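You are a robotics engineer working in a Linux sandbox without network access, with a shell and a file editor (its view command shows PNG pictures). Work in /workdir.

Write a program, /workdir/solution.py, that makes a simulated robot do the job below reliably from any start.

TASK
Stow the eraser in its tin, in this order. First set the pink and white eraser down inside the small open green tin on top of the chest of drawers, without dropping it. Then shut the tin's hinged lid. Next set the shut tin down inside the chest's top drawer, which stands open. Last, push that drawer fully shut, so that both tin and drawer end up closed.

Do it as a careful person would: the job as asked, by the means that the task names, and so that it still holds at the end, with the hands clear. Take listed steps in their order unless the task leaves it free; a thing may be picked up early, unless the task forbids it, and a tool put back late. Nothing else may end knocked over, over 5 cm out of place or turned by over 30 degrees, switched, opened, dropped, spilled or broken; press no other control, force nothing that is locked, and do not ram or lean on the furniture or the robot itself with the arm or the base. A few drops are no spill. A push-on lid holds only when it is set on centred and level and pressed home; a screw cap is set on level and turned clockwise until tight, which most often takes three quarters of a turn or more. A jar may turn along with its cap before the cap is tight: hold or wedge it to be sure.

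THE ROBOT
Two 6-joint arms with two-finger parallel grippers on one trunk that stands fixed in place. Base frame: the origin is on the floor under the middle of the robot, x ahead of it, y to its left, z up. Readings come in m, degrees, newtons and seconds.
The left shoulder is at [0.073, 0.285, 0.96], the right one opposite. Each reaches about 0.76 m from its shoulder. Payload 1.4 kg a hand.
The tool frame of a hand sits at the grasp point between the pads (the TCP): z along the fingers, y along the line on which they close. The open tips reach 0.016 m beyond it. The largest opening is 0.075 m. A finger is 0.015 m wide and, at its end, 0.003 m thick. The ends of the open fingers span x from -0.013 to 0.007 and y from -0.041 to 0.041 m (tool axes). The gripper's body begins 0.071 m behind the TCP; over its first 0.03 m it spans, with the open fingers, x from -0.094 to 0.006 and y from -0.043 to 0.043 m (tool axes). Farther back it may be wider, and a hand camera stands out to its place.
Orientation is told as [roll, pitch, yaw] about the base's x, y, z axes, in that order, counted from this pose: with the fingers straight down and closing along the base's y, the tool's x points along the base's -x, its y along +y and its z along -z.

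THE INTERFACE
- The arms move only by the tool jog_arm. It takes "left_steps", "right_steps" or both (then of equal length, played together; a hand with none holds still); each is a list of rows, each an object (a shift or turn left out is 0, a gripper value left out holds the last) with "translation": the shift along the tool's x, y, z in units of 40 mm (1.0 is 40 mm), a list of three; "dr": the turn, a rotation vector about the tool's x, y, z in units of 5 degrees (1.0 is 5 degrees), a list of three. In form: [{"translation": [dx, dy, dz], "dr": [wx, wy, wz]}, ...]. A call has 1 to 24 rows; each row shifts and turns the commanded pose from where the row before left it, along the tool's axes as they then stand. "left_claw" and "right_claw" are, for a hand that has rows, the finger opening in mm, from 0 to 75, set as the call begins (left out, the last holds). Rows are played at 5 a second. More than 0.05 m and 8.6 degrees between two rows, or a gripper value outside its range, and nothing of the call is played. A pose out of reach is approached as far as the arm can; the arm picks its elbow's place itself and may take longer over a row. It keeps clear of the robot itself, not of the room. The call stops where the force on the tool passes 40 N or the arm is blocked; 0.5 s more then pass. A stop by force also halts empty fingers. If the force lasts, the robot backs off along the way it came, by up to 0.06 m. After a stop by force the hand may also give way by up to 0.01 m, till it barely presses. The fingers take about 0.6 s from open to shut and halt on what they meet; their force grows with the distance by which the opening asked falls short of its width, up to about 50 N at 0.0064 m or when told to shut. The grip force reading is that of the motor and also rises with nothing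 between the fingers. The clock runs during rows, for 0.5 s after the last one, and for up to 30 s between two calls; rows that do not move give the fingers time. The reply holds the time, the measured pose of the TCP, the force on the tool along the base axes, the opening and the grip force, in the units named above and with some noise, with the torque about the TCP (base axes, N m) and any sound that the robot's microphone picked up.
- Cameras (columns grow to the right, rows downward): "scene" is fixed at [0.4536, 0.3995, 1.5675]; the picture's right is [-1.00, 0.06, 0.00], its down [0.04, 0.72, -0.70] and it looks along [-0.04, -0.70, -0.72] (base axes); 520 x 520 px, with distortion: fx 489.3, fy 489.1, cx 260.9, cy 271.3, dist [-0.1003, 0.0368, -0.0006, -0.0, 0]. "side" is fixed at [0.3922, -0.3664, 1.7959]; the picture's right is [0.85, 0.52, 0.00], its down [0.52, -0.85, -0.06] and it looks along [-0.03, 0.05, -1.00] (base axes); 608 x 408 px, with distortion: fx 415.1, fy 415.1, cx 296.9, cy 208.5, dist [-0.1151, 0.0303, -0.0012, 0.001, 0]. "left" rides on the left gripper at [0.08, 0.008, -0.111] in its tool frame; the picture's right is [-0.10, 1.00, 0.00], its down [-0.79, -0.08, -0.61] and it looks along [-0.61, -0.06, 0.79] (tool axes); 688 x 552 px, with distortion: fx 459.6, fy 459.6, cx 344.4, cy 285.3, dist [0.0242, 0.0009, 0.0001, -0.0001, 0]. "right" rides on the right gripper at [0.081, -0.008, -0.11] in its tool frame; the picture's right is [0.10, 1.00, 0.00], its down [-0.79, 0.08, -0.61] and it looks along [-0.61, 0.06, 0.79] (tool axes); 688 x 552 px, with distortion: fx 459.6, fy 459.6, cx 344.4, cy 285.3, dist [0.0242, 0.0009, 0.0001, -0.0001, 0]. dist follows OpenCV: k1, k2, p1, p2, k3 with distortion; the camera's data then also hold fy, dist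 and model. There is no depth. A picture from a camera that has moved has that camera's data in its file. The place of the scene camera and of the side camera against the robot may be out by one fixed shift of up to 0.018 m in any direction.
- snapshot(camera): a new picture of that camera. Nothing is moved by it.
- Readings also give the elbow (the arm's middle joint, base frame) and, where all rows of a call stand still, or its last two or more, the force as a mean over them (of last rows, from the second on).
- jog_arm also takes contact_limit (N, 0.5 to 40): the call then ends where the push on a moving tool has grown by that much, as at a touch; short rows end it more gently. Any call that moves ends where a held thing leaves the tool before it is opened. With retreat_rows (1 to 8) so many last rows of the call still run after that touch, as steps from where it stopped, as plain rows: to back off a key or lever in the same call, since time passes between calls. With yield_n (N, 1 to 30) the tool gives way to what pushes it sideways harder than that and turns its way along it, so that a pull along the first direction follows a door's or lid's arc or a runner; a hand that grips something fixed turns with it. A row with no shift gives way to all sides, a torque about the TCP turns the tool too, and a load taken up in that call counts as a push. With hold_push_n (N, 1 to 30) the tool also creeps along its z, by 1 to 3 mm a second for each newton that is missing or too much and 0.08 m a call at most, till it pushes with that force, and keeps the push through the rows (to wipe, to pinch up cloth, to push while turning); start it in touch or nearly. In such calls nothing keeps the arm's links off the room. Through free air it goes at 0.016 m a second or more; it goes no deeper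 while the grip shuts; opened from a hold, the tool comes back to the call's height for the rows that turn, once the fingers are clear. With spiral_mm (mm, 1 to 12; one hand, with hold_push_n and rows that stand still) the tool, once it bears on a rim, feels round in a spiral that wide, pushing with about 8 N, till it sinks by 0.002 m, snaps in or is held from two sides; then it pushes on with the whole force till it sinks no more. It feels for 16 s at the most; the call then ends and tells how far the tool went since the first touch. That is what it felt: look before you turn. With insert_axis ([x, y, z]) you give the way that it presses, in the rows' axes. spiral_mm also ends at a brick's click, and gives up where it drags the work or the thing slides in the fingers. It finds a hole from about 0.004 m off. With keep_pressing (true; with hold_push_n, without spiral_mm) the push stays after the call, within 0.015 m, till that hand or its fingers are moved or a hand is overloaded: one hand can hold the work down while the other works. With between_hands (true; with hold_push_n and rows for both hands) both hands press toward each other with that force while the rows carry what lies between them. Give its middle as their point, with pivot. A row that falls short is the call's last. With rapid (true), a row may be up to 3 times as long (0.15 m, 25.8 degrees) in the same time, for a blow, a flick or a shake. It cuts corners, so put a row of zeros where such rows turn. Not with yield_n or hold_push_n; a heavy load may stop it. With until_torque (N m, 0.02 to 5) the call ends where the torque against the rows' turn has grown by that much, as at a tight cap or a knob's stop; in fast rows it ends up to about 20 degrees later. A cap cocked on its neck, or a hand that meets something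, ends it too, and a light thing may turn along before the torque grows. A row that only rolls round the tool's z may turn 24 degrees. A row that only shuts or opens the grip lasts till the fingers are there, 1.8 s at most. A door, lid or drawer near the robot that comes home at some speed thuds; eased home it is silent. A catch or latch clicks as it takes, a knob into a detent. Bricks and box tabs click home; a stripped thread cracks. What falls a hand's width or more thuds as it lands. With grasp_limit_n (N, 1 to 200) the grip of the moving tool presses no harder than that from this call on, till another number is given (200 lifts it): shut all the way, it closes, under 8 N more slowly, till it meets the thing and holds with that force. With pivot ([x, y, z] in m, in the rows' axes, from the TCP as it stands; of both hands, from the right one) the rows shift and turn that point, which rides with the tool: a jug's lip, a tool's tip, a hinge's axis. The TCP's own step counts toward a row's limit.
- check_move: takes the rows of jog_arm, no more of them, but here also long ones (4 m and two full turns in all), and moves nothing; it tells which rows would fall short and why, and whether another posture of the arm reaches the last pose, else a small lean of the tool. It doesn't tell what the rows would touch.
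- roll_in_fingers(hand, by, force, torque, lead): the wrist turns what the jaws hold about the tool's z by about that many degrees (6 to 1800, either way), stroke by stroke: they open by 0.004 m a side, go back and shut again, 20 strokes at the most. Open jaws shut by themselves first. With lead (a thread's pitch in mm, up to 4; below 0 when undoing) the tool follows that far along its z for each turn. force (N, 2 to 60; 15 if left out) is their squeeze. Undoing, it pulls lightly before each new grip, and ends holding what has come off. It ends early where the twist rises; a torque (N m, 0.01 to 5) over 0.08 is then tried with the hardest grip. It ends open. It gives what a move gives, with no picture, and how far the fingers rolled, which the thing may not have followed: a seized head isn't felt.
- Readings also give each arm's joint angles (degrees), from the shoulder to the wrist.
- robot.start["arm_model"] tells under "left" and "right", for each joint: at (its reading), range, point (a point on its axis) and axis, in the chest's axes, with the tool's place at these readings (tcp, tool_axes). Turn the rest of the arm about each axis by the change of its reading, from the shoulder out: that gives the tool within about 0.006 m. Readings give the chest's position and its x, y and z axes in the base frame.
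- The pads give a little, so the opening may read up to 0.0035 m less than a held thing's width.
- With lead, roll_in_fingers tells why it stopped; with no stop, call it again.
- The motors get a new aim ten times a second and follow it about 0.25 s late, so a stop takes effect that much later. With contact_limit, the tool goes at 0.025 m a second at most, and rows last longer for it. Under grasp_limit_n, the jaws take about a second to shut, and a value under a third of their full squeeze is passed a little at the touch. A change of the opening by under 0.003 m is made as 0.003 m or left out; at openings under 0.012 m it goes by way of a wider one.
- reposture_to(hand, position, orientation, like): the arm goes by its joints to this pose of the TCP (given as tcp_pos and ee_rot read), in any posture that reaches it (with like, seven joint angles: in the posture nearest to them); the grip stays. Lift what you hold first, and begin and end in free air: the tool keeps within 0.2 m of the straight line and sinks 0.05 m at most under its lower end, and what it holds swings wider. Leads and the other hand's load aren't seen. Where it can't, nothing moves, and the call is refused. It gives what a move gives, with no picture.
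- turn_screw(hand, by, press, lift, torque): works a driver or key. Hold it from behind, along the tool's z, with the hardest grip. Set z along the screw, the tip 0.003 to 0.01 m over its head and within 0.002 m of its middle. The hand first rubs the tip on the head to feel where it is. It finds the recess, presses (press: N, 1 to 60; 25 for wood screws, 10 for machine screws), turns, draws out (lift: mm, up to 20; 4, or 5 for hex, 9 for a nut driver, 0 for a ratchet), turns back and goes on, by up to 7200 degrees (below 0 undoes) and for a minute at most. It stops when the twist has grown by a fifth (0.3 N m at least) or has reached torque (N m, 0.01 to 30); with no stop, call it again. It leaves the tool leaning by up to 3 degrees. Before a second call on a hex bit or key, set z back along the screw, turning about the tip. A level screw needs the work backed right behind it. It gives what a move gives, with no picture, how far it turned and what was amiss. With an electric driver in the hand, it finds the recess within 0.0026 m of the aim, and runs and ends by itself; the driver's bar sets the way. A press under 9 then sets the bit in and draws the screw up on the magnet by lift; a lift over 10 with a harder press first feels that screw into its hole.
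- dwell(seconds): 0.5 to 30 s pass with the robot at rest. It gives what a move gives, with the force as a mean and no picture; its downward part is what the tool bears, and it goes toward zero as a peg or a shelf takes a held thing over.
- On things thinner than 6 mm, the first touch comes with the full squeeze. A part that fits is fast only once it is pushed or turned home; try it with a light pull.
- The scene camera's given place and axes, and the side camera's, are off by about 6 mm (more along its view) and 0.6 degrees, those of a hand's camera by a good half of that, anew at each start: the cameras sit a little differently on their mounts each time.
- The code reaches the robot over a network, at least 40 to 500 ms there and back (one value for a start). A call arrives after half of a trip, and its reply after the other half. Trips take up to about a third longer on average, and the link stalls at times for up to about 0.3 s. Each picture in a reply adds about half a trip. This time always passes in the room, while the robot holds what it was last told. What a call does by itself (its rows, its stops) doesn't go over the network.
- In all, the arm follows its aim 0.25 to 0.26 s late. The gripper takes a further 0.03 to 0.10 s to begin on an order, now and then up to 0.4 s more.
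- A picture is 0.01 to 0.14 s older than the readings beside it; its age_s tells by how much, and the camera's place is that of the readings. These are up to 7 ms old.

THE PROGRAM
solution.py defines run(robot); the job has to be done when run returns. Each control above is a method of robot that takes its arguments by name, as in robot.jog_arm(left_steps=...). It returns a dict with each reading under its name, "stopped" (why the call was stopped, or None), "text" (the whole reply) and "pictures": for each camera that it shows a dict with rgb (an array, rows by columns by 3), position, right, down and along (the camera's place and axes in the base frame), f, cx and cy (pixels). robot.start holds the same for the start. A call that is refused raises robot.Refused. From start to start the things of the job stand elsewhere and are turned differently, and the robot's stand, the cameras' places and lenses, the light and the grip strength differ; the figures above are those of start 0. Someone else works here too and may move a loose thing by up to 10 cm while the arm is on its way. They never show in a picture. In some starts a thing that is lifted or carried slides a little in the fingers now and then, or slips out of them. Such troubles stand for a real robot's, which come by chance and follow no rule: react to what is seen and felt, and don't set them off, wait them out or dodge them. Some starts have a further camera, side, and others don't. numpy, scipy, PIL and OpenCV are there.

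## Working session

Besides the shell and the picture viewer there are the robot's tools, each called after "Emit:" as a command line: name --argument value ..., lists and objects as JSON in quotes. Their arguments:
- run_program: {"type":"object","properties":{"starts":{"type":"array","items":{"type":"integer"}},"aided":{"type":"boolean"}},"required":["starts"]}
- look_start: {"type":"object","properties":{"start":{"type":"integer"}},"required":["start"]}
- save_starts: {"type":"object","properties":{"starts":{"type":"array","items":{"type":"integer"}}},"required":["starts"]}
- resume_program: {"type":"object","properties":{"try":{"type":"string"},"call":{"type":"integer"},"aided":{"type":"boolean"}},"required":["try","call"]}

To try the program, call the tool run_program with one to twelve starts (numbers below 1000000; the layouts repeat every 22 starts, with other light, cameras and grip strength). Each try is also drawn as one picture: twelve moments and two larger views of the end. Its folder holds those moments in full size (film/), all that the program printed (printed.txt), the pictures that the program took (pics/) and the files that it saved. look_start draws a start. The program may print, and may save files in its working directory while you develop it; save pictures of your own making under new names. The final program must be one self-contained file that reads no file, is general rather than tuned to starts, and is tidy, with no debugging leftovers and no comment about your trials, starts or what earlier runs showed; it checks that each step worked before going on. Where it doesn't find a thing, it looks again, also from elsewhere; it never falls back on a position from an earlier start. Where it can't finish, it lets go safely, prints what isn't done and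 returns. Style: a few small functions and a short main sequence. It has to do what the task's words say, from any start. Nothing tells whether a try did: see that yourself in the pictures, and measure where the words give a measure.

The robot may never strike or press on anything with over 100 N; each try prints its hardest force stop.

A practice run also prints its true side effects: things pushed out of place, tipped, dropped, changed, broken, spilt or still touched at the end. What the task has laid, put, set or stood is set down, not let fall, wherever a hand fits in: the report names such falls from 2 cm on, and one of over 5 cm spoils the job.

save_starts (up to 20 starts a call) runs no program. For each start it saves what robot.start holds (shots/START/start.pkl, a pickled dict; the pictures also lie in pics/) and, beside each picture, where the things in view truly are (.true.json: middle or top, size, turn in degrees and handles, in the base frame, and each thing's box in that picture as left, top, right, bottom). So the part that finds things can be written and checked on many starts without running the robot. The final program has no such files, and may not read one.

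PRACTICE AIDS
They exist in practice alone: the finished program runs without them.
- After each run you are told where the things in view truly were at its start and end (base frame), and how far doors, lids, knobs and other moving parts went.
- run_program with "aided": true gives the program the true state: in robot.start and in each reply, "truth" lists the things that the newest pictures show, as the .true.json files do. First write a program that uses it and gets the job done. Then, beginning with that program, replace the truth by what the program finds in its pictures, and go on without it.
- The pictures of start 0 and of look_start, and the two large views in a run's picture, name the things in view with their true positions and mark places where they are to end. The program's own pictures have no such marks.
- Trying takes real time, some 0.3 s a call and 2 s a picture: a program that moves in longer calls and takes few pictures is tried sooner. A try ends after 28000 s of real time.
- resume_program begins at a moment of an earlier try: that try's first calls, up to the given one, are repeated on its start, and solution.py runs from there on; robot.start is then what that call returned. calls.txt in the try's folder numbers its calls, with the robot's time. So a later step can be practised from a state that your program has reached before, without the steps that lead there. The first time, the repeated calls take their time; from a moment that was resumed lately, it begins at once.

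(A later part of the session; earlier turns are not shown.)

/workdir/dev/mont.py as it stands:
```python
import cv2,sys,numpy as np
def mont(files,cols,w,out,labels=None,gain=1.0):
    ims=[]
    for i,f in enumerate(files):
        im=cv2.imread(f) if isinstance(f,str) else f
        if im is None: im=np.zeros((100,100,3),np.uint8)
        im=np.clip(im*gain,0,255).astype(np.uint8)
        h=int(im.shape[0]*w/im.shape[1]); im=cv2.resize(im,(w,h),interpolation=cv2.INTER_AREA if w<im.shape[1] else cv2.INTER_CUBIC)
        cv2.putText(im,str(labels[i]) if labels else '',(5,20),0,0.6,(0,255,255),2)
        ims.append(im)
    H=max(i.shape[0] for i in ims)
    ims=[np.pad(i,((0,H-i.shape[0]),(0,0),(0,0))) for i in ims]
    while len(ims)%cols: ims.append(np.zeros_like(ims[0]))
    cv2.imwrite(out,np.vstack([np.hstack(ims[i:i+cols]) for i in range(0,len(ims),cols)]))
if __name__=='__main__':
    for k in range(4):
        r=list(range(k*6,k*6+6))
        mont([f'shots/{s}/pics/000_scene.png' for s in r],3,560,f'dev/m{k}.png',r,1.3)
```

View /workdir/dev/m0.png

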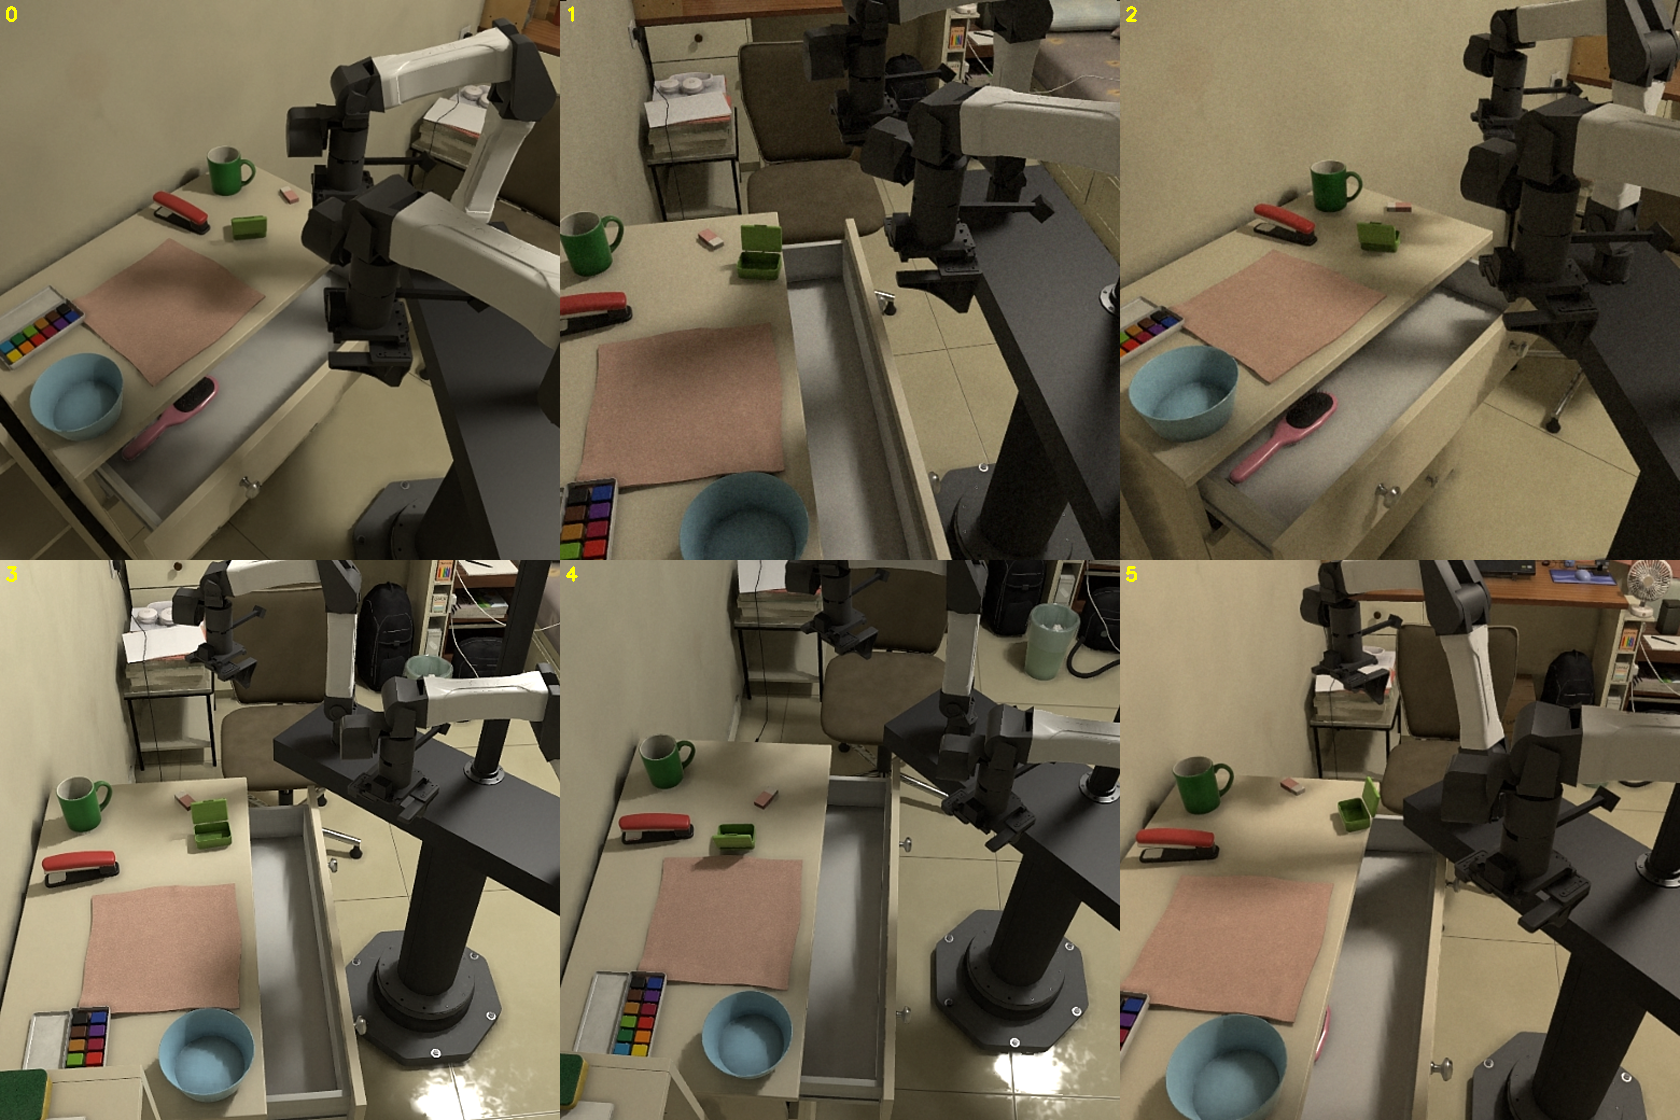

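View /workdir/dev/m1.png

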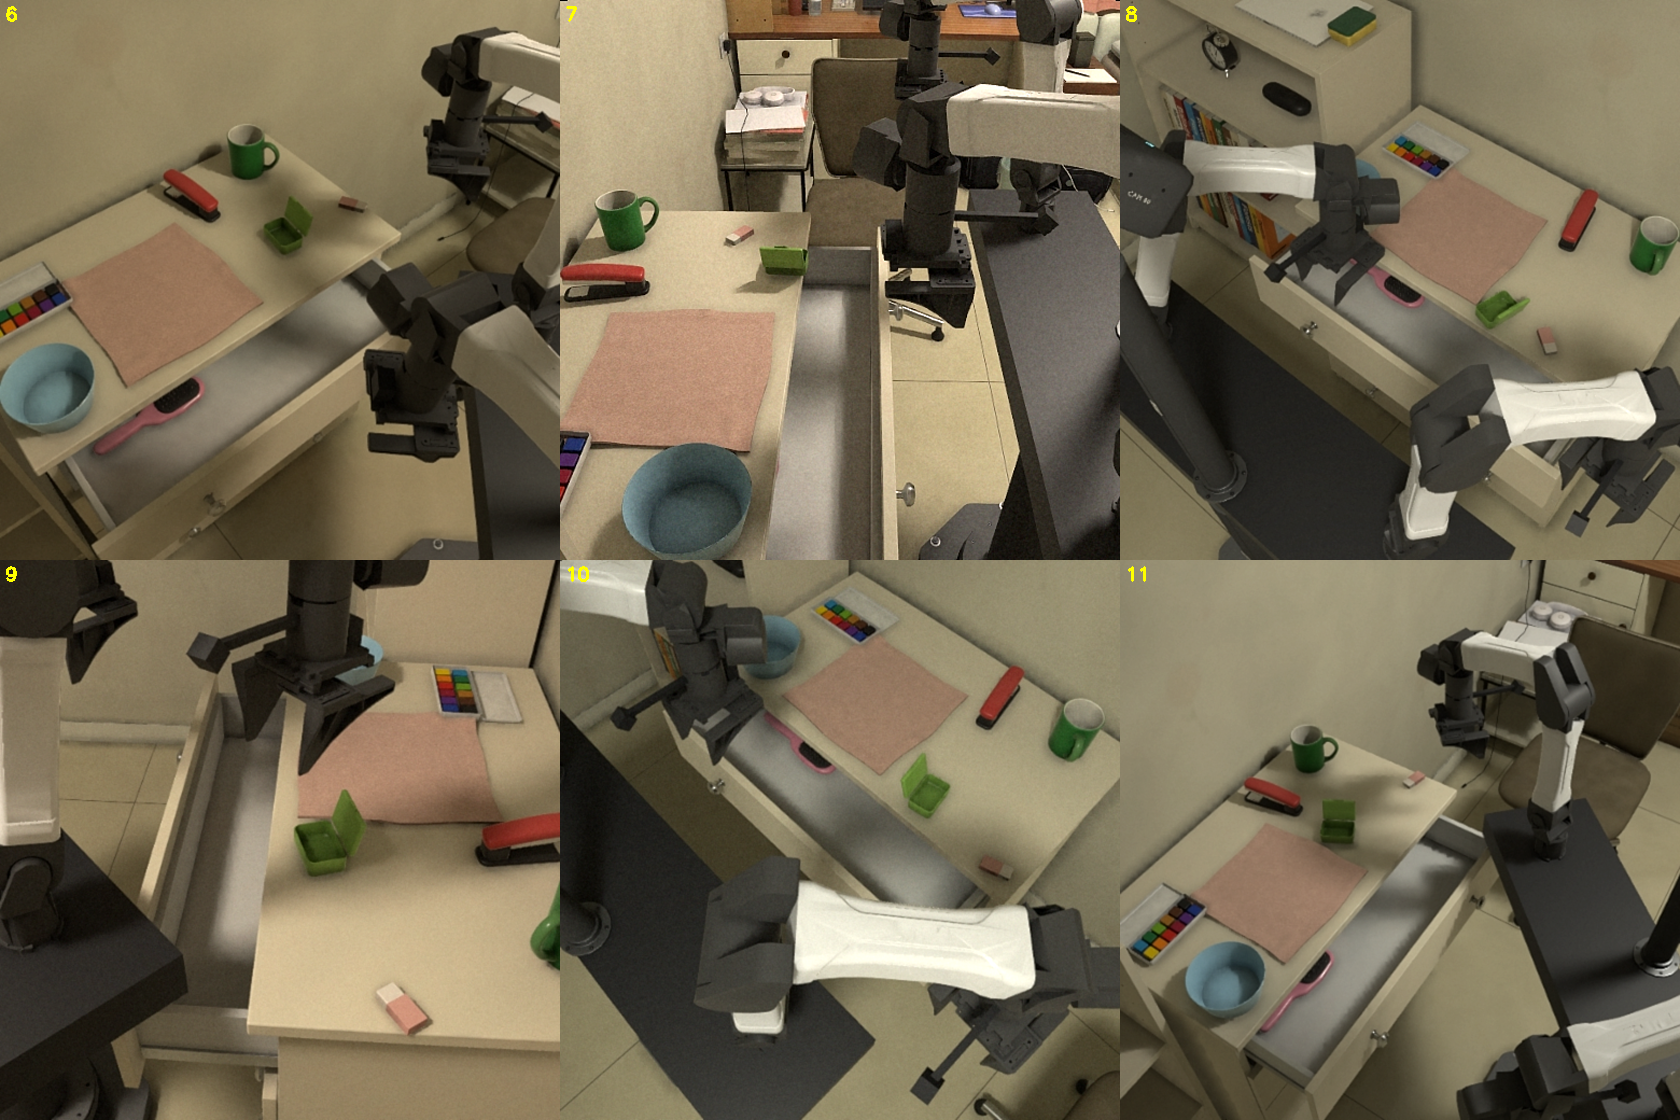

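View /workdir/dev/m2.png

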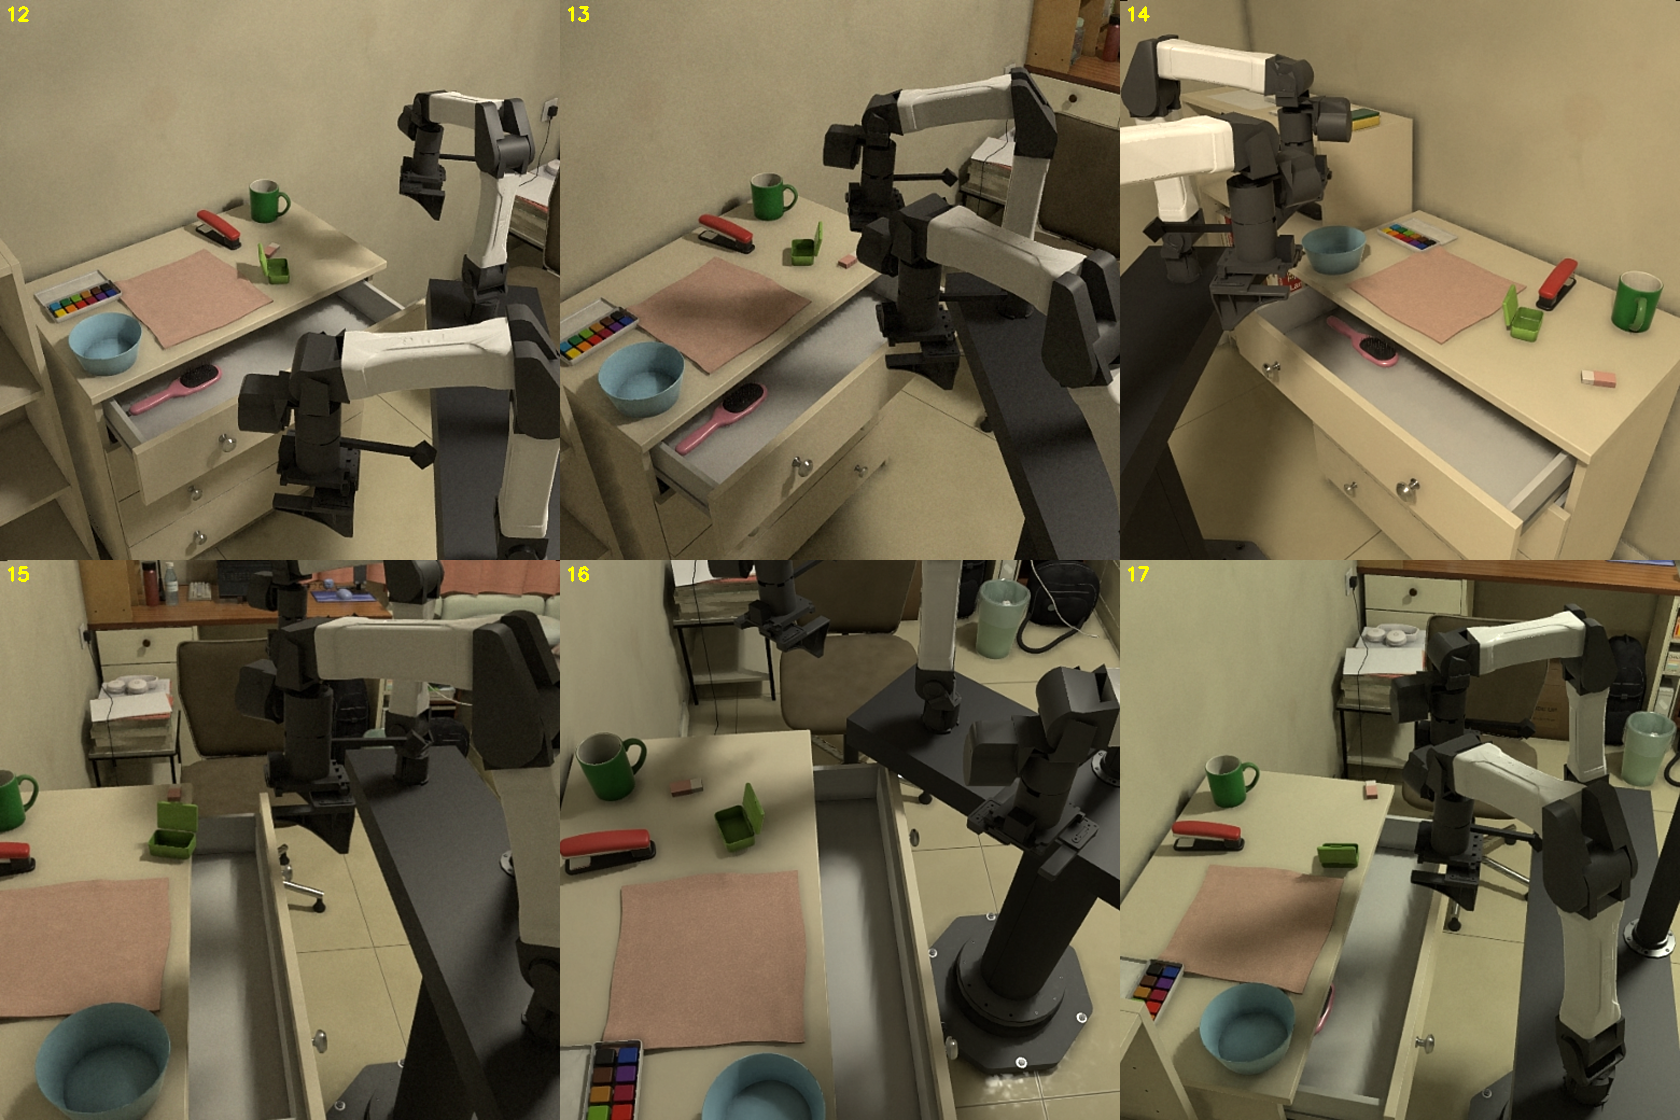

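View /workdir/dev/m3.png

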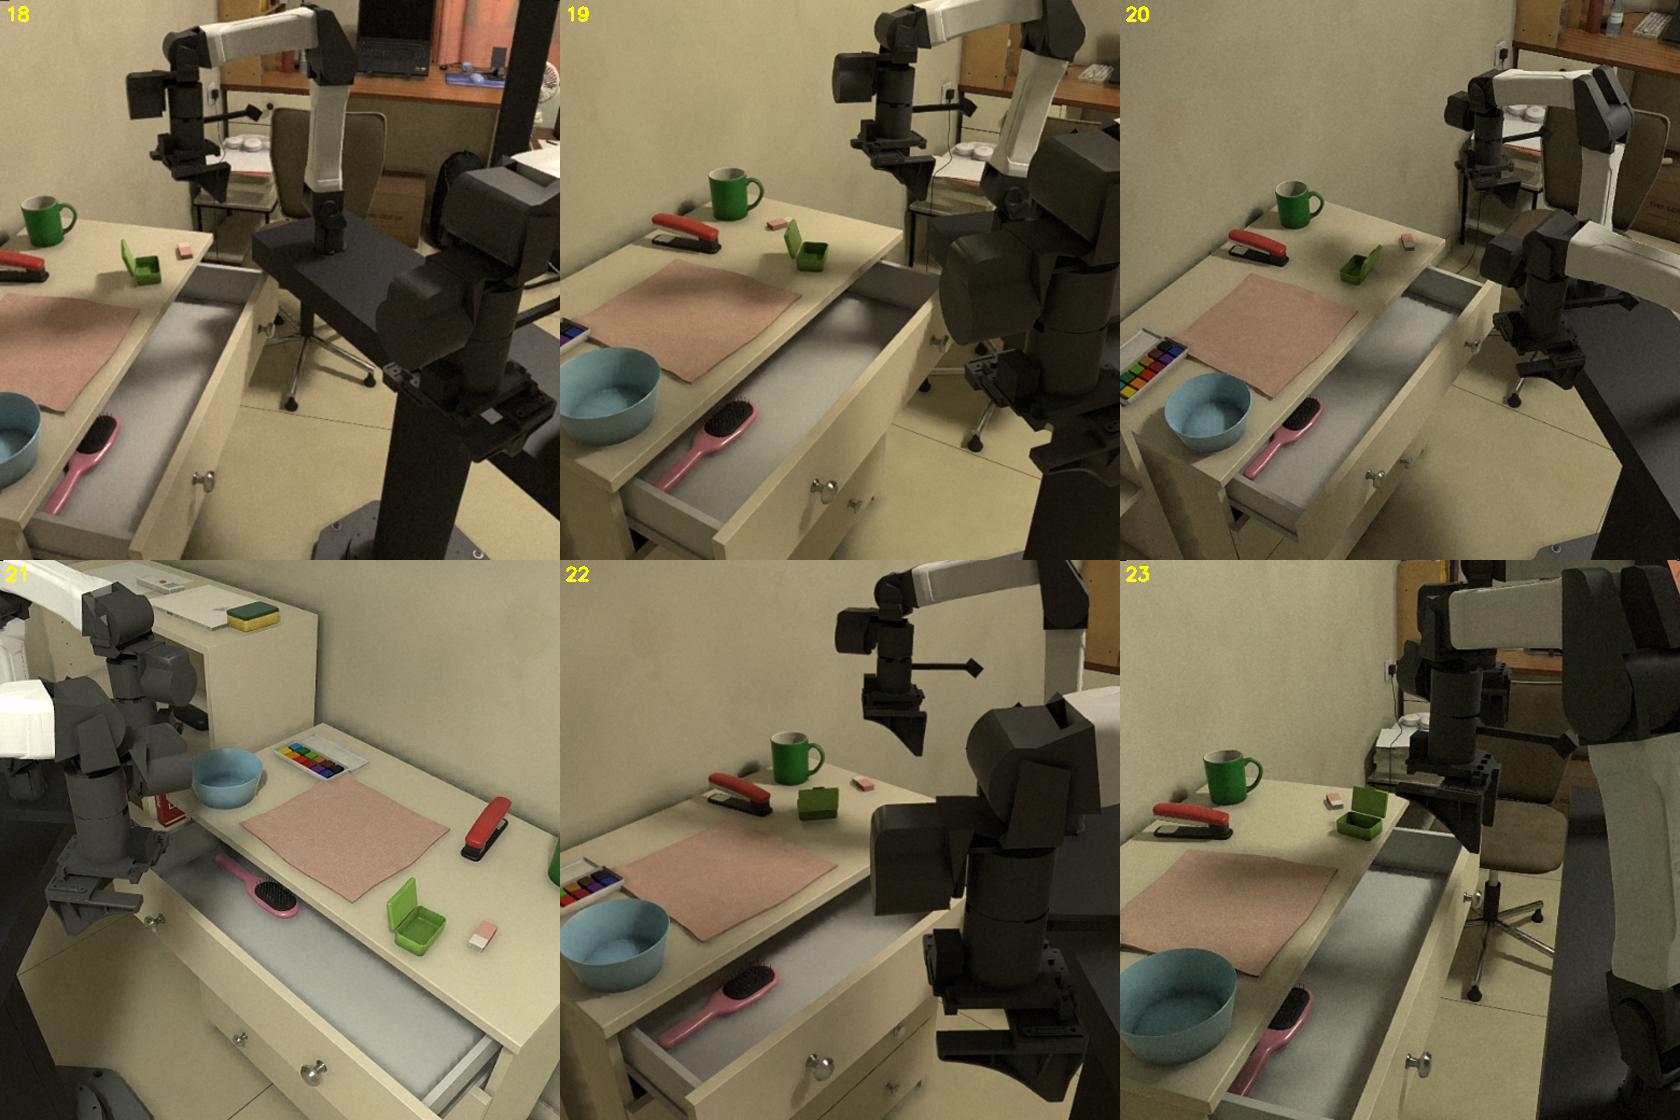

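```bash
cd /workdir; python3 -c "
import sys; sys.path.insert(0,'dev')
from mont import mont
r=list(range(0,20))
mont([f'shots/{s}/pics/000_side.png' for s in r],4,420,'dev/m0.png',r,1.3)
import pickle
for s in range(40):
    d=pickle.load(open(f'shots/{s}/start.pkl','rb'))
    p=d['pictures']
    print(s,p['side']['position'],p['side']['along'],p['side']['f'],p['scene']['f'],p['right']['f'],p['left']['f'],p['right']['cx'],p['right']['cy'],p['right']['dist'],p['right']['rgb'].shape)
"
```

```text
0 [ 0.3922 -0.3664  1.7959] [-0.0317  0.0517 -0.9982] 415.1 489.3 459.6 459.6 344.4 285.3 [ 0.0242  0.0009  0.0001 -0.0001  0.    ] (552, 688, 3)
1 [ 0.5543 -0.2054  1.7731] [-0.1196  0.1203 -0.9855] 385.1 568.8 459.6 459.6 344.4 285.3 [ 0.0242  0.0009  0.0001 -0.0001  0.    ] (552, 688, 3)
2 [ 0.4407 -0.499   1.8058] [-0.0369  0.168  -0.9851] 396.3 552.3 459.6 459.6 344.4 285.3 [ 0.0242  0.0009  0.0001 -0.0001  0.    ] (552, 688, 3)
3 [ 0.5538 -0.1805  1.8682] [-0.1408 -0.0333 -0.9895] 475.6 645.6 459.6 459.6 344.4 285.3 [ 0.0242  0.0009  0.0001 -0.0001  0.    ] (552, 688, 3)
4 [ 0.3178 -0.2676  1.8487] [ 0.1413  0.0219 -0.9897] 505.2 645.6 459.6 459.6 344.4 285.3 [ 0.0242  0.0009  0.0001 -0.0001  0.    ] (552, 688, 3)
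5 [ 0.3889 -0.0855  1.8136] [-0.1222 -0.2419 -0.9626] 360.7 539.4 459.6 459.6 344.4 285.3 [ 0.0242  0.0009  0.0001 -0.0001  0.    ] (552, 688, 3)
6 [ 0.5246 -0.2964  1.856 ] [-0.0731 -0.0147 -0.9972] 505.2 558.4 459.6 459.6 344.4 285.3 [ 0.0242  0.0009  0.0001 -0.0001  0.    ] (552, 688, 3)
7 [ 0.5498 -0.3012  1.817 ] [-0.139   0.1661 -0.9763] 472.8 566.9 459.6 459.6 344.4 285.3 [ 0.0242  0.0009  0.0001 -0.0001  0.    ] (552, 688, 3)
8 [0.4498 0.1061 1.8156] [-0.0586 -0.1666 -0.9843] 505.2 645.6 459.6 459.6 344.4 285.3 [ 0.0242  0.0009  0.0001 -0.0001  0.    ] (552, 688, 3)
9 [ 0.6712 -0.1034  2.1434] [-0.2271 -0.1235 -0.966 ] 505.2 645.6 459.6 459.6 344.4 285.3 [ 0.0242  0.0009  0.0001 -0.0001  0.    ] (552, 688, 3)
10 [0.5142 0.2008 1.7976] [-0.142  -0.3084 -0.9406] 475.0 497.7 459.6 459.6 344.4 285.3 [ 0.0242  0.0009  0.0001 -0.0001  0.    ] (552, 688, 3)
11 [ 0.6873 -0.1206  1.8269] [-0.3746 -0.052  -0.9257] 433.3 645.6 459.6 459.6 344.4 285.3 [ 0.0242  0.0009  0.0001 -0.0001  0.    ] (552, 688, 3)
12 [ 0.4607 -0.3039  1.9185] [-0.0306  0.1224 -0.992 ] 317.3 645.6 459.6 459.6 344.4 285.3 [ 0.0242  0.0009  0.0001 -0.0001  0.    ] (552, 688, 3)
13 [ 0.3978 -0.5058  1.8062] [-0.0279  0.1815 -0.983 ] 426.8 645.6 459.6 459.6 344.4 285.3 [ 0.0242  0.0009  0.0001 -0.0001  0.    ] (552, 688, 3)
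14 [0.624  0.0551 1.7907] [-0.0895  0.1431 -0.9856] 435.9 493.9 459.6 459.6 344.4 285.3 [ 0.0242  0.0009  0.0001 -0.0001  0.    ] (552, 688, 3)
15 [ 0.5709 -0.19    1.8331] [-0.1896  0.0948 -0.9773] 505.2 566.9 459.6 459.6 344.4 285.3 [ 0.0242  0.0009  0.0001 -0.0001  0.    ] (552, 688, 3)
16 [ 0.3223 -0.1615  1.8175] [ 0.0669 -0.1532 -0.9859] 403.4 590.7 459.6 459.6 344.4 285.3 [ 0.0242  0.0009  0.0001 -0.0001  0.    ] (552, 688, 3)
17 [0.5242 0.1121 1.7957] [-0.1489 -0.2411 -0.959 ] 467.3 645.6 459.6 459.6 344.4 285.3 [ 0.0242  0.0009  0.0001 -0.0001  0.    ] (552, 688, 3)
18 [ 0.5338 -0.3476  2.2051] [-0.1729  0.141  -0.9748] 505.2 565.4 459.6 459.6 344.4 285.3 [ 0.0242  0.0009  0.0001 -0.0001  0.    ] (552, 688, 3)
19 [0.5712 0.0968 1.8032] [-0.1787 -0.3721 -0.9108] 417.8 608.4 459.6 459.6 344.4 285.3 [ 0.0242  0.0009  0.0001 -0.0001  0.    ] (552, 688, 3)
20 [ 0.5417 -0.3957  1.8462] [-0.1566  0.0178 -0.9875] 505.2 645.6 459.6 459.6 344.4 285.3 [ 0.0242  0.0009  0.0001 -0.0001  0.    ] (552, 688, 3)
21 [0.5717 0.2092 1.805 ] [ 0.0246 -0.1506 -0.9883] 505.2 572.0 459.6 459.6 344.4 285.3 [ 0.0242  0.0009  0.0001 -0.0001  0.    ] (552, 688, 3)
22 [ 0.6922 -0.0282  2.1682] [-0.2296 -0.1888 -0.9548] 505.2 624.8 459.6 459.6 344.4 285.3 [ 0.0242  0.0009  0.0001 -0.0001  0.    ] (552, 688, 3)
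23 [0.6017 0.1701 2.1209] [-0.1331 -0.1977 -0.9712] 505.2 569.8 459.6 459.6 344.4 285.3 [ 0.0242  0.0009  0.0001 -0.0001  0.    ] (552, 688, 3)
24 [ 0.4024 -0.4067  1.8169] [-0.0129  0.0751 -0.9971] 407.1 645.6 459.6 459.6 344.4 285.3 [ 0.0242  0.0009  0.0001 -0.0001  0.    ] (552, 688, 3)
25 [ 0.5492 -0.1895  1.8679] [-0.1379 -0.0247 -0.9901] 482.2 645.6 459.6 459.6 344.4 285.3 [ 0.0242  0.0009  0.0001 -0.0001  0.    ] (552, 688, 3)
26 [ 0.392  -0.2537  1.8092] [ 0.0679  0.005  -0.9977] 505.2 567.8 459.6 459.6 344.4 285.3 [ 0.0242  0.0009  0.0001 -0.0001  0.    ] (552, 688, 3)
27 [ 0.6954 -0.0473  2.0938] [-0.3025 -0.2147 -0.9287] 505.2 559.1 459.6 459.6 344.4 285.3 [ 0.0242  0.0009  0.0001 -0.0001  0.    ] (552, 688, 3)
28 [ 0.1071 -0.2115  1.775 ] [ 0.3535 -0.1049 -0.9295] 505.2 645.6 459.6 459.6 344.4 285.3 [ 0.0242  0.0009  0.0001 -0.0001  0.    ] (552, 688, 3)
29 [ 0.5585 -0.2539  2.1206] [-0.1076  0.139  -0.9844] 505.2 645.6 459.6 459.6 344.4 285.3 [ 0.0242  0.0009  0.0001 -0.0001  0.    ] (552, 688, 3)
30 [0.5307 0.2739 2.1334] [-0.1111 -0.246  -0.9629] 505.2 645.6 459.6 459.6 344.4 285.3 [ 0.0242  0.0009  0.0001 -0.0001  0.    ] (552, 688, 3)
31 [0.5638 0.2239 2.0792] [-0.1645 -0.3855 -0.9079] 502.2 502.5 459.6 459.6 344.4 285.3 [ 0.0242  0.0009  0.0001 -0.0001  0.    ] (552, 688, 3)
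32 [ 0.5124 -0.0228  1.842 ] [-0.1916 -0.133  -0.9724] 453.0 566.2 459.6 459.6 344.4 285.3 [ 0.0242  0.0009  0.0001 -0.0001  0.    ] (552, 688, 3)
33 [ 0.4668 -0.3349  1.8325] [-0.1509 -0.0048 -0.9885] 478.2 645.6 459.6 459.6 344.4 285.3 [ 0.0242  0.0009  0.0001 -0.0001  0.    ] (552, 688, 3)
34 [ 0.6107 -0.088   1.8701] [-0.1098 -0.2302 -0.9669] 502.6 645.6 459.6 459.6 344.4 285.3 [ 0.0242  0.0009  0.0001 -0.0001  0.    ] (552, 688, 3)
35 [ 0.659  -0.0715  2.1291] [-0.1959 -0.2344 -0.9522] 505.2 645.6 459.6 459.6 344.4 285.3 [ 0.0242  0.0009  0.0001 -0.0001  0.    ] (552, 688, 3)
36 [0.3984 0.0099 1.7966] [ 0.1067  0.214  -0.971 ] 505.2 645.6 459.6 459.6 344.4 285.3 [ 0.0242  0.0009  0.0001 -0.0001  0.    ] (552, 688, 3)
37 [ 0.5113 -0.2748  1.7765] [-0.1199  0.1153 -0.9861] 505.2 645.6 459.6 459.6 344.4 285.3 [ 0.0242  0.0009  0.0001 -0.0001  0.    ] (552, 688, 3)
38 [ 0.2933 -0.1169  1.8041] [ 0.0932 -0.2059 -0.9741] 398.7 542.1 459.6 459.6 344.4 285.3 [ 0.0242  0.0009  0.0001 -0.0001  0.    ] (552, 688, 3)
39 [0.5176 0.2532 1.7738] [-0.1447 -0.3685 -0.9183] 456.4 634.8 459.6 459.6 344.4 285.3 [ 0.0242  0.0009  0.0001 -0.0001  0.    ] (552, 688, 3)
```

View /workdir/dev/m0.png

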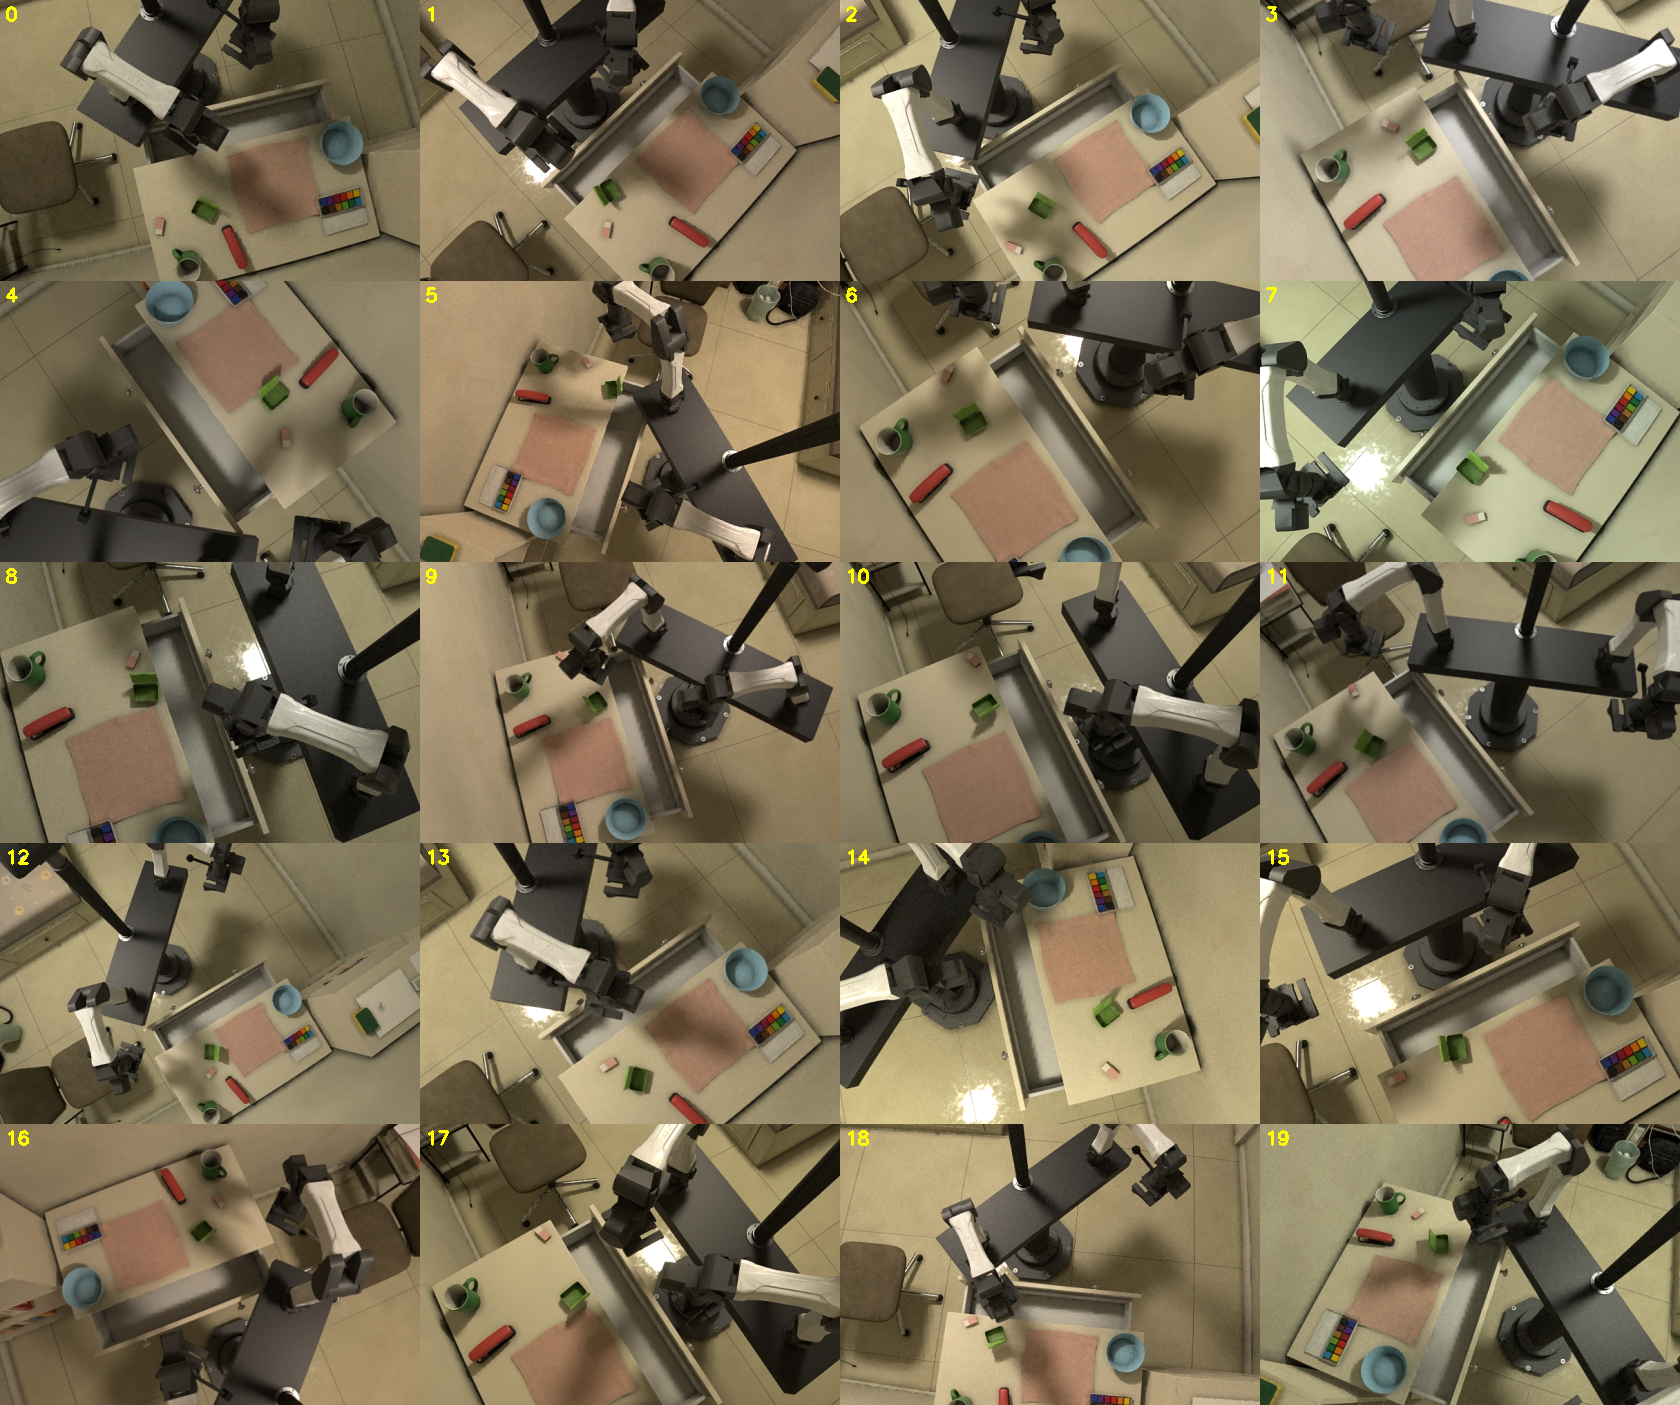

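```bash
cd /workdir; cat > dev/k1.py <<'E'
import pickle,numpy as np,json,glob
np.set_printoptions(precision=4,suppress=True,linewidth=150)
from scipy.spatial.transform import Rotation as Ro
for s in (0,14,21,5):
    d=pickle.load(open(f'shots/{s}/start.pkl','rb'))
    for h in('left','right'):
        m=d['arm_model'][h]
        print(s,h,m['at']); 
        # bring to zero
        P=np.array(m['point']);A=np.array(m['axis']);tcp=np.array(m['tcp']);T=np.array(m['tool_axes']).T
        for i in range(6,-1,-1):
            if i==2: continue
            R=Ro.from_rotvec(-np.radians(m['at'][i])*A[i]).as_matrix()
            P[i+1:]=(P[i+1:]-P[i])@R.T+P[i];A[i+1:]=A[i+1:]@R.T;tcp=R@(tcp-P[i])+P[i];T=R@T
        if s in(0,14): print(np.c_[P,A],tcp,'\n',T)
for s in range(22):
    T={}
    for f in glob.glob(f'shots/{s}/pics/*.true.json'):
        for t in json.load(open(f))['things']:
            T[t['name']+('_in' if 'top' in t else '')]=t
    ax=np.array(T['top chest drawer']['axis'][:2]);ax/=np.linalg.norm(ax);H=np.array(T['top chest drawer']['handles'])[:,:2].mean(0)
    u=-ax;v=np.array([-u[1],u[0]])
    f=lambda p:np.array([(np.array(p[:2])-H)@u,(np.array(p[:2])-H)@v])
    e=T['eraser']['centre'];t=T['mint tin']['centre'];cy=np.degrees(np.arctan2(u[1],u[0]))
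    print(s,'cy %.0f'%cy,'er',f(e),'tin',f(t),'tinyaw rel %.0f'%((T['mint tin']['yaw']-cy+180)%360-180),'robot',f([0,0]),'d er L/R %.2f %.2f'%tuple(np.hypot(e[0]-.06,e[1]-y) for y in(.3,-.3)),'tin %.2f %.2f'%tuple(np.hypot(t[0]-.06,t[1]-y) for y in(.3,-.3)), f(T['face towel']['centre']) if 'face towel' in T else '')
T={}
for f in glob.glob(f'shots/36/pics/*.true.json')+glob.glob(f'shots/27/pics/*.true.json'):
    for t in json.load(open(f))['things']:
        if t['name'] not in T: T[t['name']]=t; print(f,t)
E
python3 dev/k1.py
```

```text
0 left [50.52, 30.16, 0.0, 64.8, 84.52, 89.65, 50.28]
[[ 0.06    0.3    -0.0409  0.      0.     -1.    ]
 [ 0.08    0.2999  0.     -0.0001  1.      0.    ]
 [ 0.08    0.2999  0.      0.      0.      0.    ]
 [ 0.0799  0.3     0.264  -0.0001  1.      0.    ]
 [ 0.02    0.2999  0.509  -0.0001  1.     -0.    ]
 [-0.0195  0.3     0.583  -1.     -0.0002  0.    ]
 [ 0.02    0.2646  0.5829 -0.0002  1.     -0.    ]] [0.064  0.1337 0.583 ] 
 [[ 1.      0.      0.0002]
 [ 0.0003  0.     -1.    ]
 [-0.      1.      0.    ]]
0 right [1.68, -5.08, 0.0, 108.62, 76.45, 89.53, 1.55]
[[ 0.06   -0.3    -0.0409  0.      0.      1.    ]
 [ 0.08   -0.3     0.      0.      1.      0.    ]
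 [ 0.08   -0.3     0.      0.      0.      0.    ]
 [ 0.08   -0.3     0.264   0.      1.      0.    ]
 [ 0.02   -0.3     0.5091  0.      1.     -0.    ]
 [-0.0194 -0.2999  0.5831  1.     -0.      0.    ]
 [ 0.02   -0.2646  0.5832 -0.      1.      0.0001]] [ 0.0641 -0.1336  0.5831] 
 [[ 1.      0.0001 -0.    ]
 [ 0.      0.0001  1.    ]
 [ 0.0001 -1.      0.0001]]
14 left [4.63, -1.53, 0.0, 100.24, 81.13, 90.25, 4.7]
[[ 0.06    0.3    -0.0409  0.      0.     -1.    ]
 [ 0.08    0.3     0.      0.0001  1.      0.    ]
 [ 0.08    0.3     0.      0.      0.      0.    ]
 [ 0.08    0.2999  0.264   0.0001  1.      0.    ]
 [ 0.02    0.2999  0.509   0.0001  1.      0.    ]
 [-0.0195  0.3     0.583  -1.      0.0001  0.0001]
 [ 0.0199  0.2647  0.583   0.      1.     -0.    ]] [0.0639 0.1337 0.5831] 
 [[ 1.      0.0001 -0.    ]
 [-0.      0.     -1.    ]
 [-0.0001  1.      0.    ]]
14 right [50.34, 29.89, 0.0, 65.62, 84.17, 89.54, 50.14]
[[ 0.06   -0.3    -0.0409  0.      0.      1.    ]
 [ 0.08   -0.2999  0.     -0.0001  1.      0.    ]
 [ 0.08   -0.2999  0.      0.      0.      0.    ]
 [ 0.08   -0.3     0.264  -0.0001  1.      0.    ]
 [ 0.02   -0.3     0.509  -0.0001  1.      0.    ]
 [-0.0195 -0.3     0.5831  1.      0.0001  0.0001]
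 [ 0.02   -0.2647  0.5831 -0.0001  1.     -0.0001]] [ 0.0639 -0.1337  0.583 ] 
 [[ 1.      0.0001 -0.0001]
 [ 0.0001 -0.0001  1.    ]
 [ 0.     -1.0001 -0.0001]]
21 left [27.48, 9.35, 0.0, 93.53, 77.22, 90.42, 27.33]
21 right [32.22, 17.43, 0.0, 83.26, 79.01, 89.57, 31.91]
5 left [51.4, 32.14, 0.0, 61.75, 85.64, 90.35, 51.17]
5 right [-78.23, 16.48, 0.0, 84.66, 78.45, 90.43, -78.03]
0 cy -45 er [ 0.3992 -0.3532] tin [ 0.3794 -0.1934] tinyaw rel 49 robot [-0.3058 -0.1701] d er L/R 0.98 0.45 tin 0.90 0.45 [0.3532 0.0704]
1 cy -0 er [ 0.316 -0.315] tin [ 0.227 -0.21 ] tinyaw rel 166 robot [-0.306  0.03 ] d er L/R 0.86 0.56 tin 0.72 0.48 [0.354 0.07 ]
2 cy -45 er [ 0.4034 -0.3589] tin [ 0.3362 -0.2054] tinyaw rel 26 robot [-0.356  -0.1199] d er L/R 1.05 0.51 tin 0.93 0.45 
3 cy -45 er [ 0.32   -0.3228] tin [ 0.2592 -0.1998] tinyaw rel -174 robot [-0.3058 -0.2698] d er L/R 0.85 0.39 tin 0.76 0.39 
4 cy -45 er [ 0.3104 -0.2298] tin [ 0.3564 -0.1146] tinyaw rel 5 robot [-0.3557 -0.2199] d er L/R 0.88 0.44 tin 0.89 0.53 
5 cy -45 er [ 0.3627 -0.3543] tin [ 0.2128 -0.2595] tinyaw rel 115 robot [-0.3062 -0.07  ] d er L/R 1.00 0.43 tin 0.82 0.27 
6 cy -45 er [ 0.3019 -0.3769] tin [ 0.3182 -0.1994] tinyaw rel 174 robot [-0.4059 -0.1697] d er L/R 0.99 0.45 tin 0.94 0.49 
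7 cy -0 er [ 0.315 -0.298] tin [ 0.211 -0.202] tinyaw rel -3 robot [-0.306  0.03 ] d er L/R 0.84 0.56 tin 0.70 0.46 [0.354 0.07 ]
8 cy -0 er [ 0.233 -0.227] tin [ 0.227 -0.113] tinyaw rel 163 robot [-0.306  0.03 ] d er L/R 0.73 0.48 tin 0.65 0.50 [0.354 0.07 ]
9 cy -45 er [ 0.3398 -0.373 ] tin [ 0.2485 -0.1432] tinyaw rel -71 robot [-0.3058 -0.1701] d er L/R 0.93 0.39 tin 0.76 0.36 [0.3532 0.0704]
10 cy -0 er [ 0.219 -0.349] tin [ 0.242 -0.171] tinyaw rel 10 robot [-0.306  0.03 ] d er L/R 0.82 0.47 tin 0.70 0.50 [0.354 0.07 ]
11 cy -45 er [ 0.286  -0.3659] tin [ 0.3341 -0.1213] tinyaw rel -151 robot [-0.356  -0.1199] d er L/R 0.95 0.39 tin 0.90 0.47 
12 cy -45 er [ 0.3882 -0.1902] tin [ 0.2942 -0.1414] tinyaw rel -33 robot [-0.4059 -0.1697] d er L/R 1.00 0.56 tin 0.90 0.49 
13 cy -45 er [ 0.2482 -0.2404] tin [ 0.3444 -0.1867] tinyaw rel 130 robot [-0.4059 -0.07  ] d er L/R 0.93 0.40 tin 0.99 0.50 [0.3536 0.07  ]
14 cy 45 er [ 0.3345 -0.3231] tin [ 0.3698 -0.1506] tinyaw rel 23 robot [-0.3062  0.2298] d er L/R 0.82 0.86 tin 0.69 0.86 [0.3536 0.0707]
15 cy -0 er [ 0.216 -0.349] tin [ 0.213 -0.154] tinyaw rel 163 robot [-0.306  0.03 ] d er L/R 0.82 0.47 tin 0.67 0.47 [0.354 0.07 ]
16 cy -45 er [ 0.4069 -0.2634] tin [ 0.3178 -0.1559] tinyaw rel 109 robot [-0.3058 -0.1701] d er L/R 0.95 0.46 tin 0.83 0.41 
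17 cy -0 er [ 0.228 -0.363] tin [ 0.239 -0.126] tinyaw rel 10 robot [-0.306  0.03 ] d er L/R 0.84 0.48 tin 0.67 0.51 [0.354 0.07 ]
18 cy -45 er [ 0.2118 -0.2973] tin [ 0.2514 -0.1899] tinyaw rel -63 robot [-0.356  -0.1199] d er L/R 0.85 0.31 tin 0.84 0.37 [0.3532 0.0704]
19 cy -45 er [ 0.4126 -0.2903] tin [ 0.2662 -0.1835] tinyaw rel -68 robot [-0.3058 -0.1701] d er L/R 0.96 0.47 tin 0.79 0.35 [0.3532 0.0704]
20 cy -45 er [ 0.2493 -0.3355] tin [ 0.2896 -0.1778] tinyaw rel 94 robot [-0.4557 -0.1199] d er L/R 0.99 0.45 tin 0.97 0.50 
21 cy 45 er [ 0.3062 -0.2553] tin [ 0.239  -0.1881] tinyaw rel 9 robot [-0.3062  0.3302] d er L/R 0.84 0.85 tin 0.75 0.76 [0.3536 0.0707]
shots/36/pics/000_side.true.json {'name': 'eraser', 'centre': [0.844, 0.062, 0.806], 'size': [0.055, 0.024, 0.012], 'yaw': -11.0, 'tilt': 0, 'foot_top_z': [0.8, 0.812], 'box': [471, 202, 501, 221]}
shots/36/pics/000_side.true.json {'name': 'mint tin', 'top': [0.747, 0.209, 0.802], 'size': [0.064, 0.039], 'yaw': 78.0}
shots/36/pics/000_side.true.json {'name': 'mint tin lid', 'centre': [0.714, 0.222, 0.849], 'handles': [[0.708, 0.224, 0.873]], 'moves': 'turns', 'axis': [-0.37, -0.93, 0.0], 'pivot': [0.724, 0.218, 0.826], 'now': 105.0, 'shut_open': [0.0, 105.0], 'box': [391, 144, 402, 186]}
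shots/36/pics/000_side.true.json {'name': 'top chest drawer inside', 'top': [0.542, 0.217, 0.653], 'size': [0.687, 0.354], 'yaw': -45.0}
shots/36/pics/000_side.true.json {'name': 'top chest drawer', 'centre': [0.5, 0.175, 0.679], 'handles': [[0.237, 0.196, 0.698], [0.521, -0.088, 0.698]], 'moves': 'slides', 'axis': [-0.71, -0.71, 0.0], 'now': 0.17, 'shut_open': [0.0, 0.343], 'box': [128, 184, 476, 371]}
shots/36/pics/000_side.true.json {'name': 'wash bowl', 'centre': [0.346, 0.467, 0.83], 'size': [0.148, 0.144, 0.061], 'yaw': -135.0, 'tilt': 0, 'foot_top_z': [0.8, 0.861], 'box': [139, 130, 199, 174]}
shots/36/pics/000_side.true.json {'name': 'face towel', 'centre': [0.579, 0.354, 0.803], 'corners': [[0.583, 0.157, 0.803], [0.774, 0.363, 0.803], [0.575, 0.559, 0.803], [0.383, 0.358, 0.806]], 'top_z': 0.81, 'own_corners': [[0.575, 0.559, 0.803], [0.383, 0.358, 0.806], [0.583, 0.157, 0.803], [0.774, 0.363, 0.803]], 'lies_open': 1.0, 'box': [218, 69, 385, 228]}
shots/36/pics/000_side.true.json {'name': 'hairbrush', 'centre': [0.409, 0.352, 0.673], 'size': [0.234, 0.068, 0.04], 'yaw': -45.0, 'tilt': 3, 'foot_top_z': [0.651, 0.694], 'handles': [[0.358, 0.402, 0.662]], 'box': [237, 210, 275, 223]}
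shots/36/pics/000_side.true.json {'name': 'paint box', 'centre': [0.537, 0.608, 0.808], 'size': [0.165, 0.134, 0.016], 'yaw': -45.0, 'tilt': 0, 'foot_top_z': [0.8, 0.816], 'box': [189, 21, 281, 92]}
shots/36/pics/000_side.true.json {'name': 'sponge', 'centre': [0.385, 0.734, 1.066], 'corners': [[0.375, 0.681, 1.079], [0.437, 0.745, 1.053], [0.395, 0.787, 1.079], [0.332, 0.723, 1.079]], 'top_z': 1.082}
shots/27/pics/000_side.true.json {'name': 'mug', 'centre': [0.431, -0.742, 0.847], 'size': [0.116, 0.078, 0.095], 'yaw': 165.0, 'tilt': 0, 'foot_top_z': [0.8, 0.895], 'handles': [[0.38, -0.729, 0.855]], 'box': [126, 142, 168, 182]}
shots/27/pics/000_side.true.json {'name': 'stapler', 'centre': [0.552, -0.622, 0.816], 'size': [0.15, 0.038, 0.032], 'yaw': 145.0, 'tilt': 0, 'foot_top_z': [0.8, 0.832], 'box': [132, 208, 185, 235]}
shots/27/pics/000_side.true.json {'name': 'stapler arm', 'centre': [0.55, -0.621, 0.841], 'handles': [[0.584, -0.645, 0.856]], 'moves': 'turns', 'axis': [0.57, 0.82, 0.0], 'pivot': [0.503, -0.588, 0.824], 'now': -0.0, 'shut_open': [0.0, 9.0], 'box': [128, 204, 182, 228]}
```

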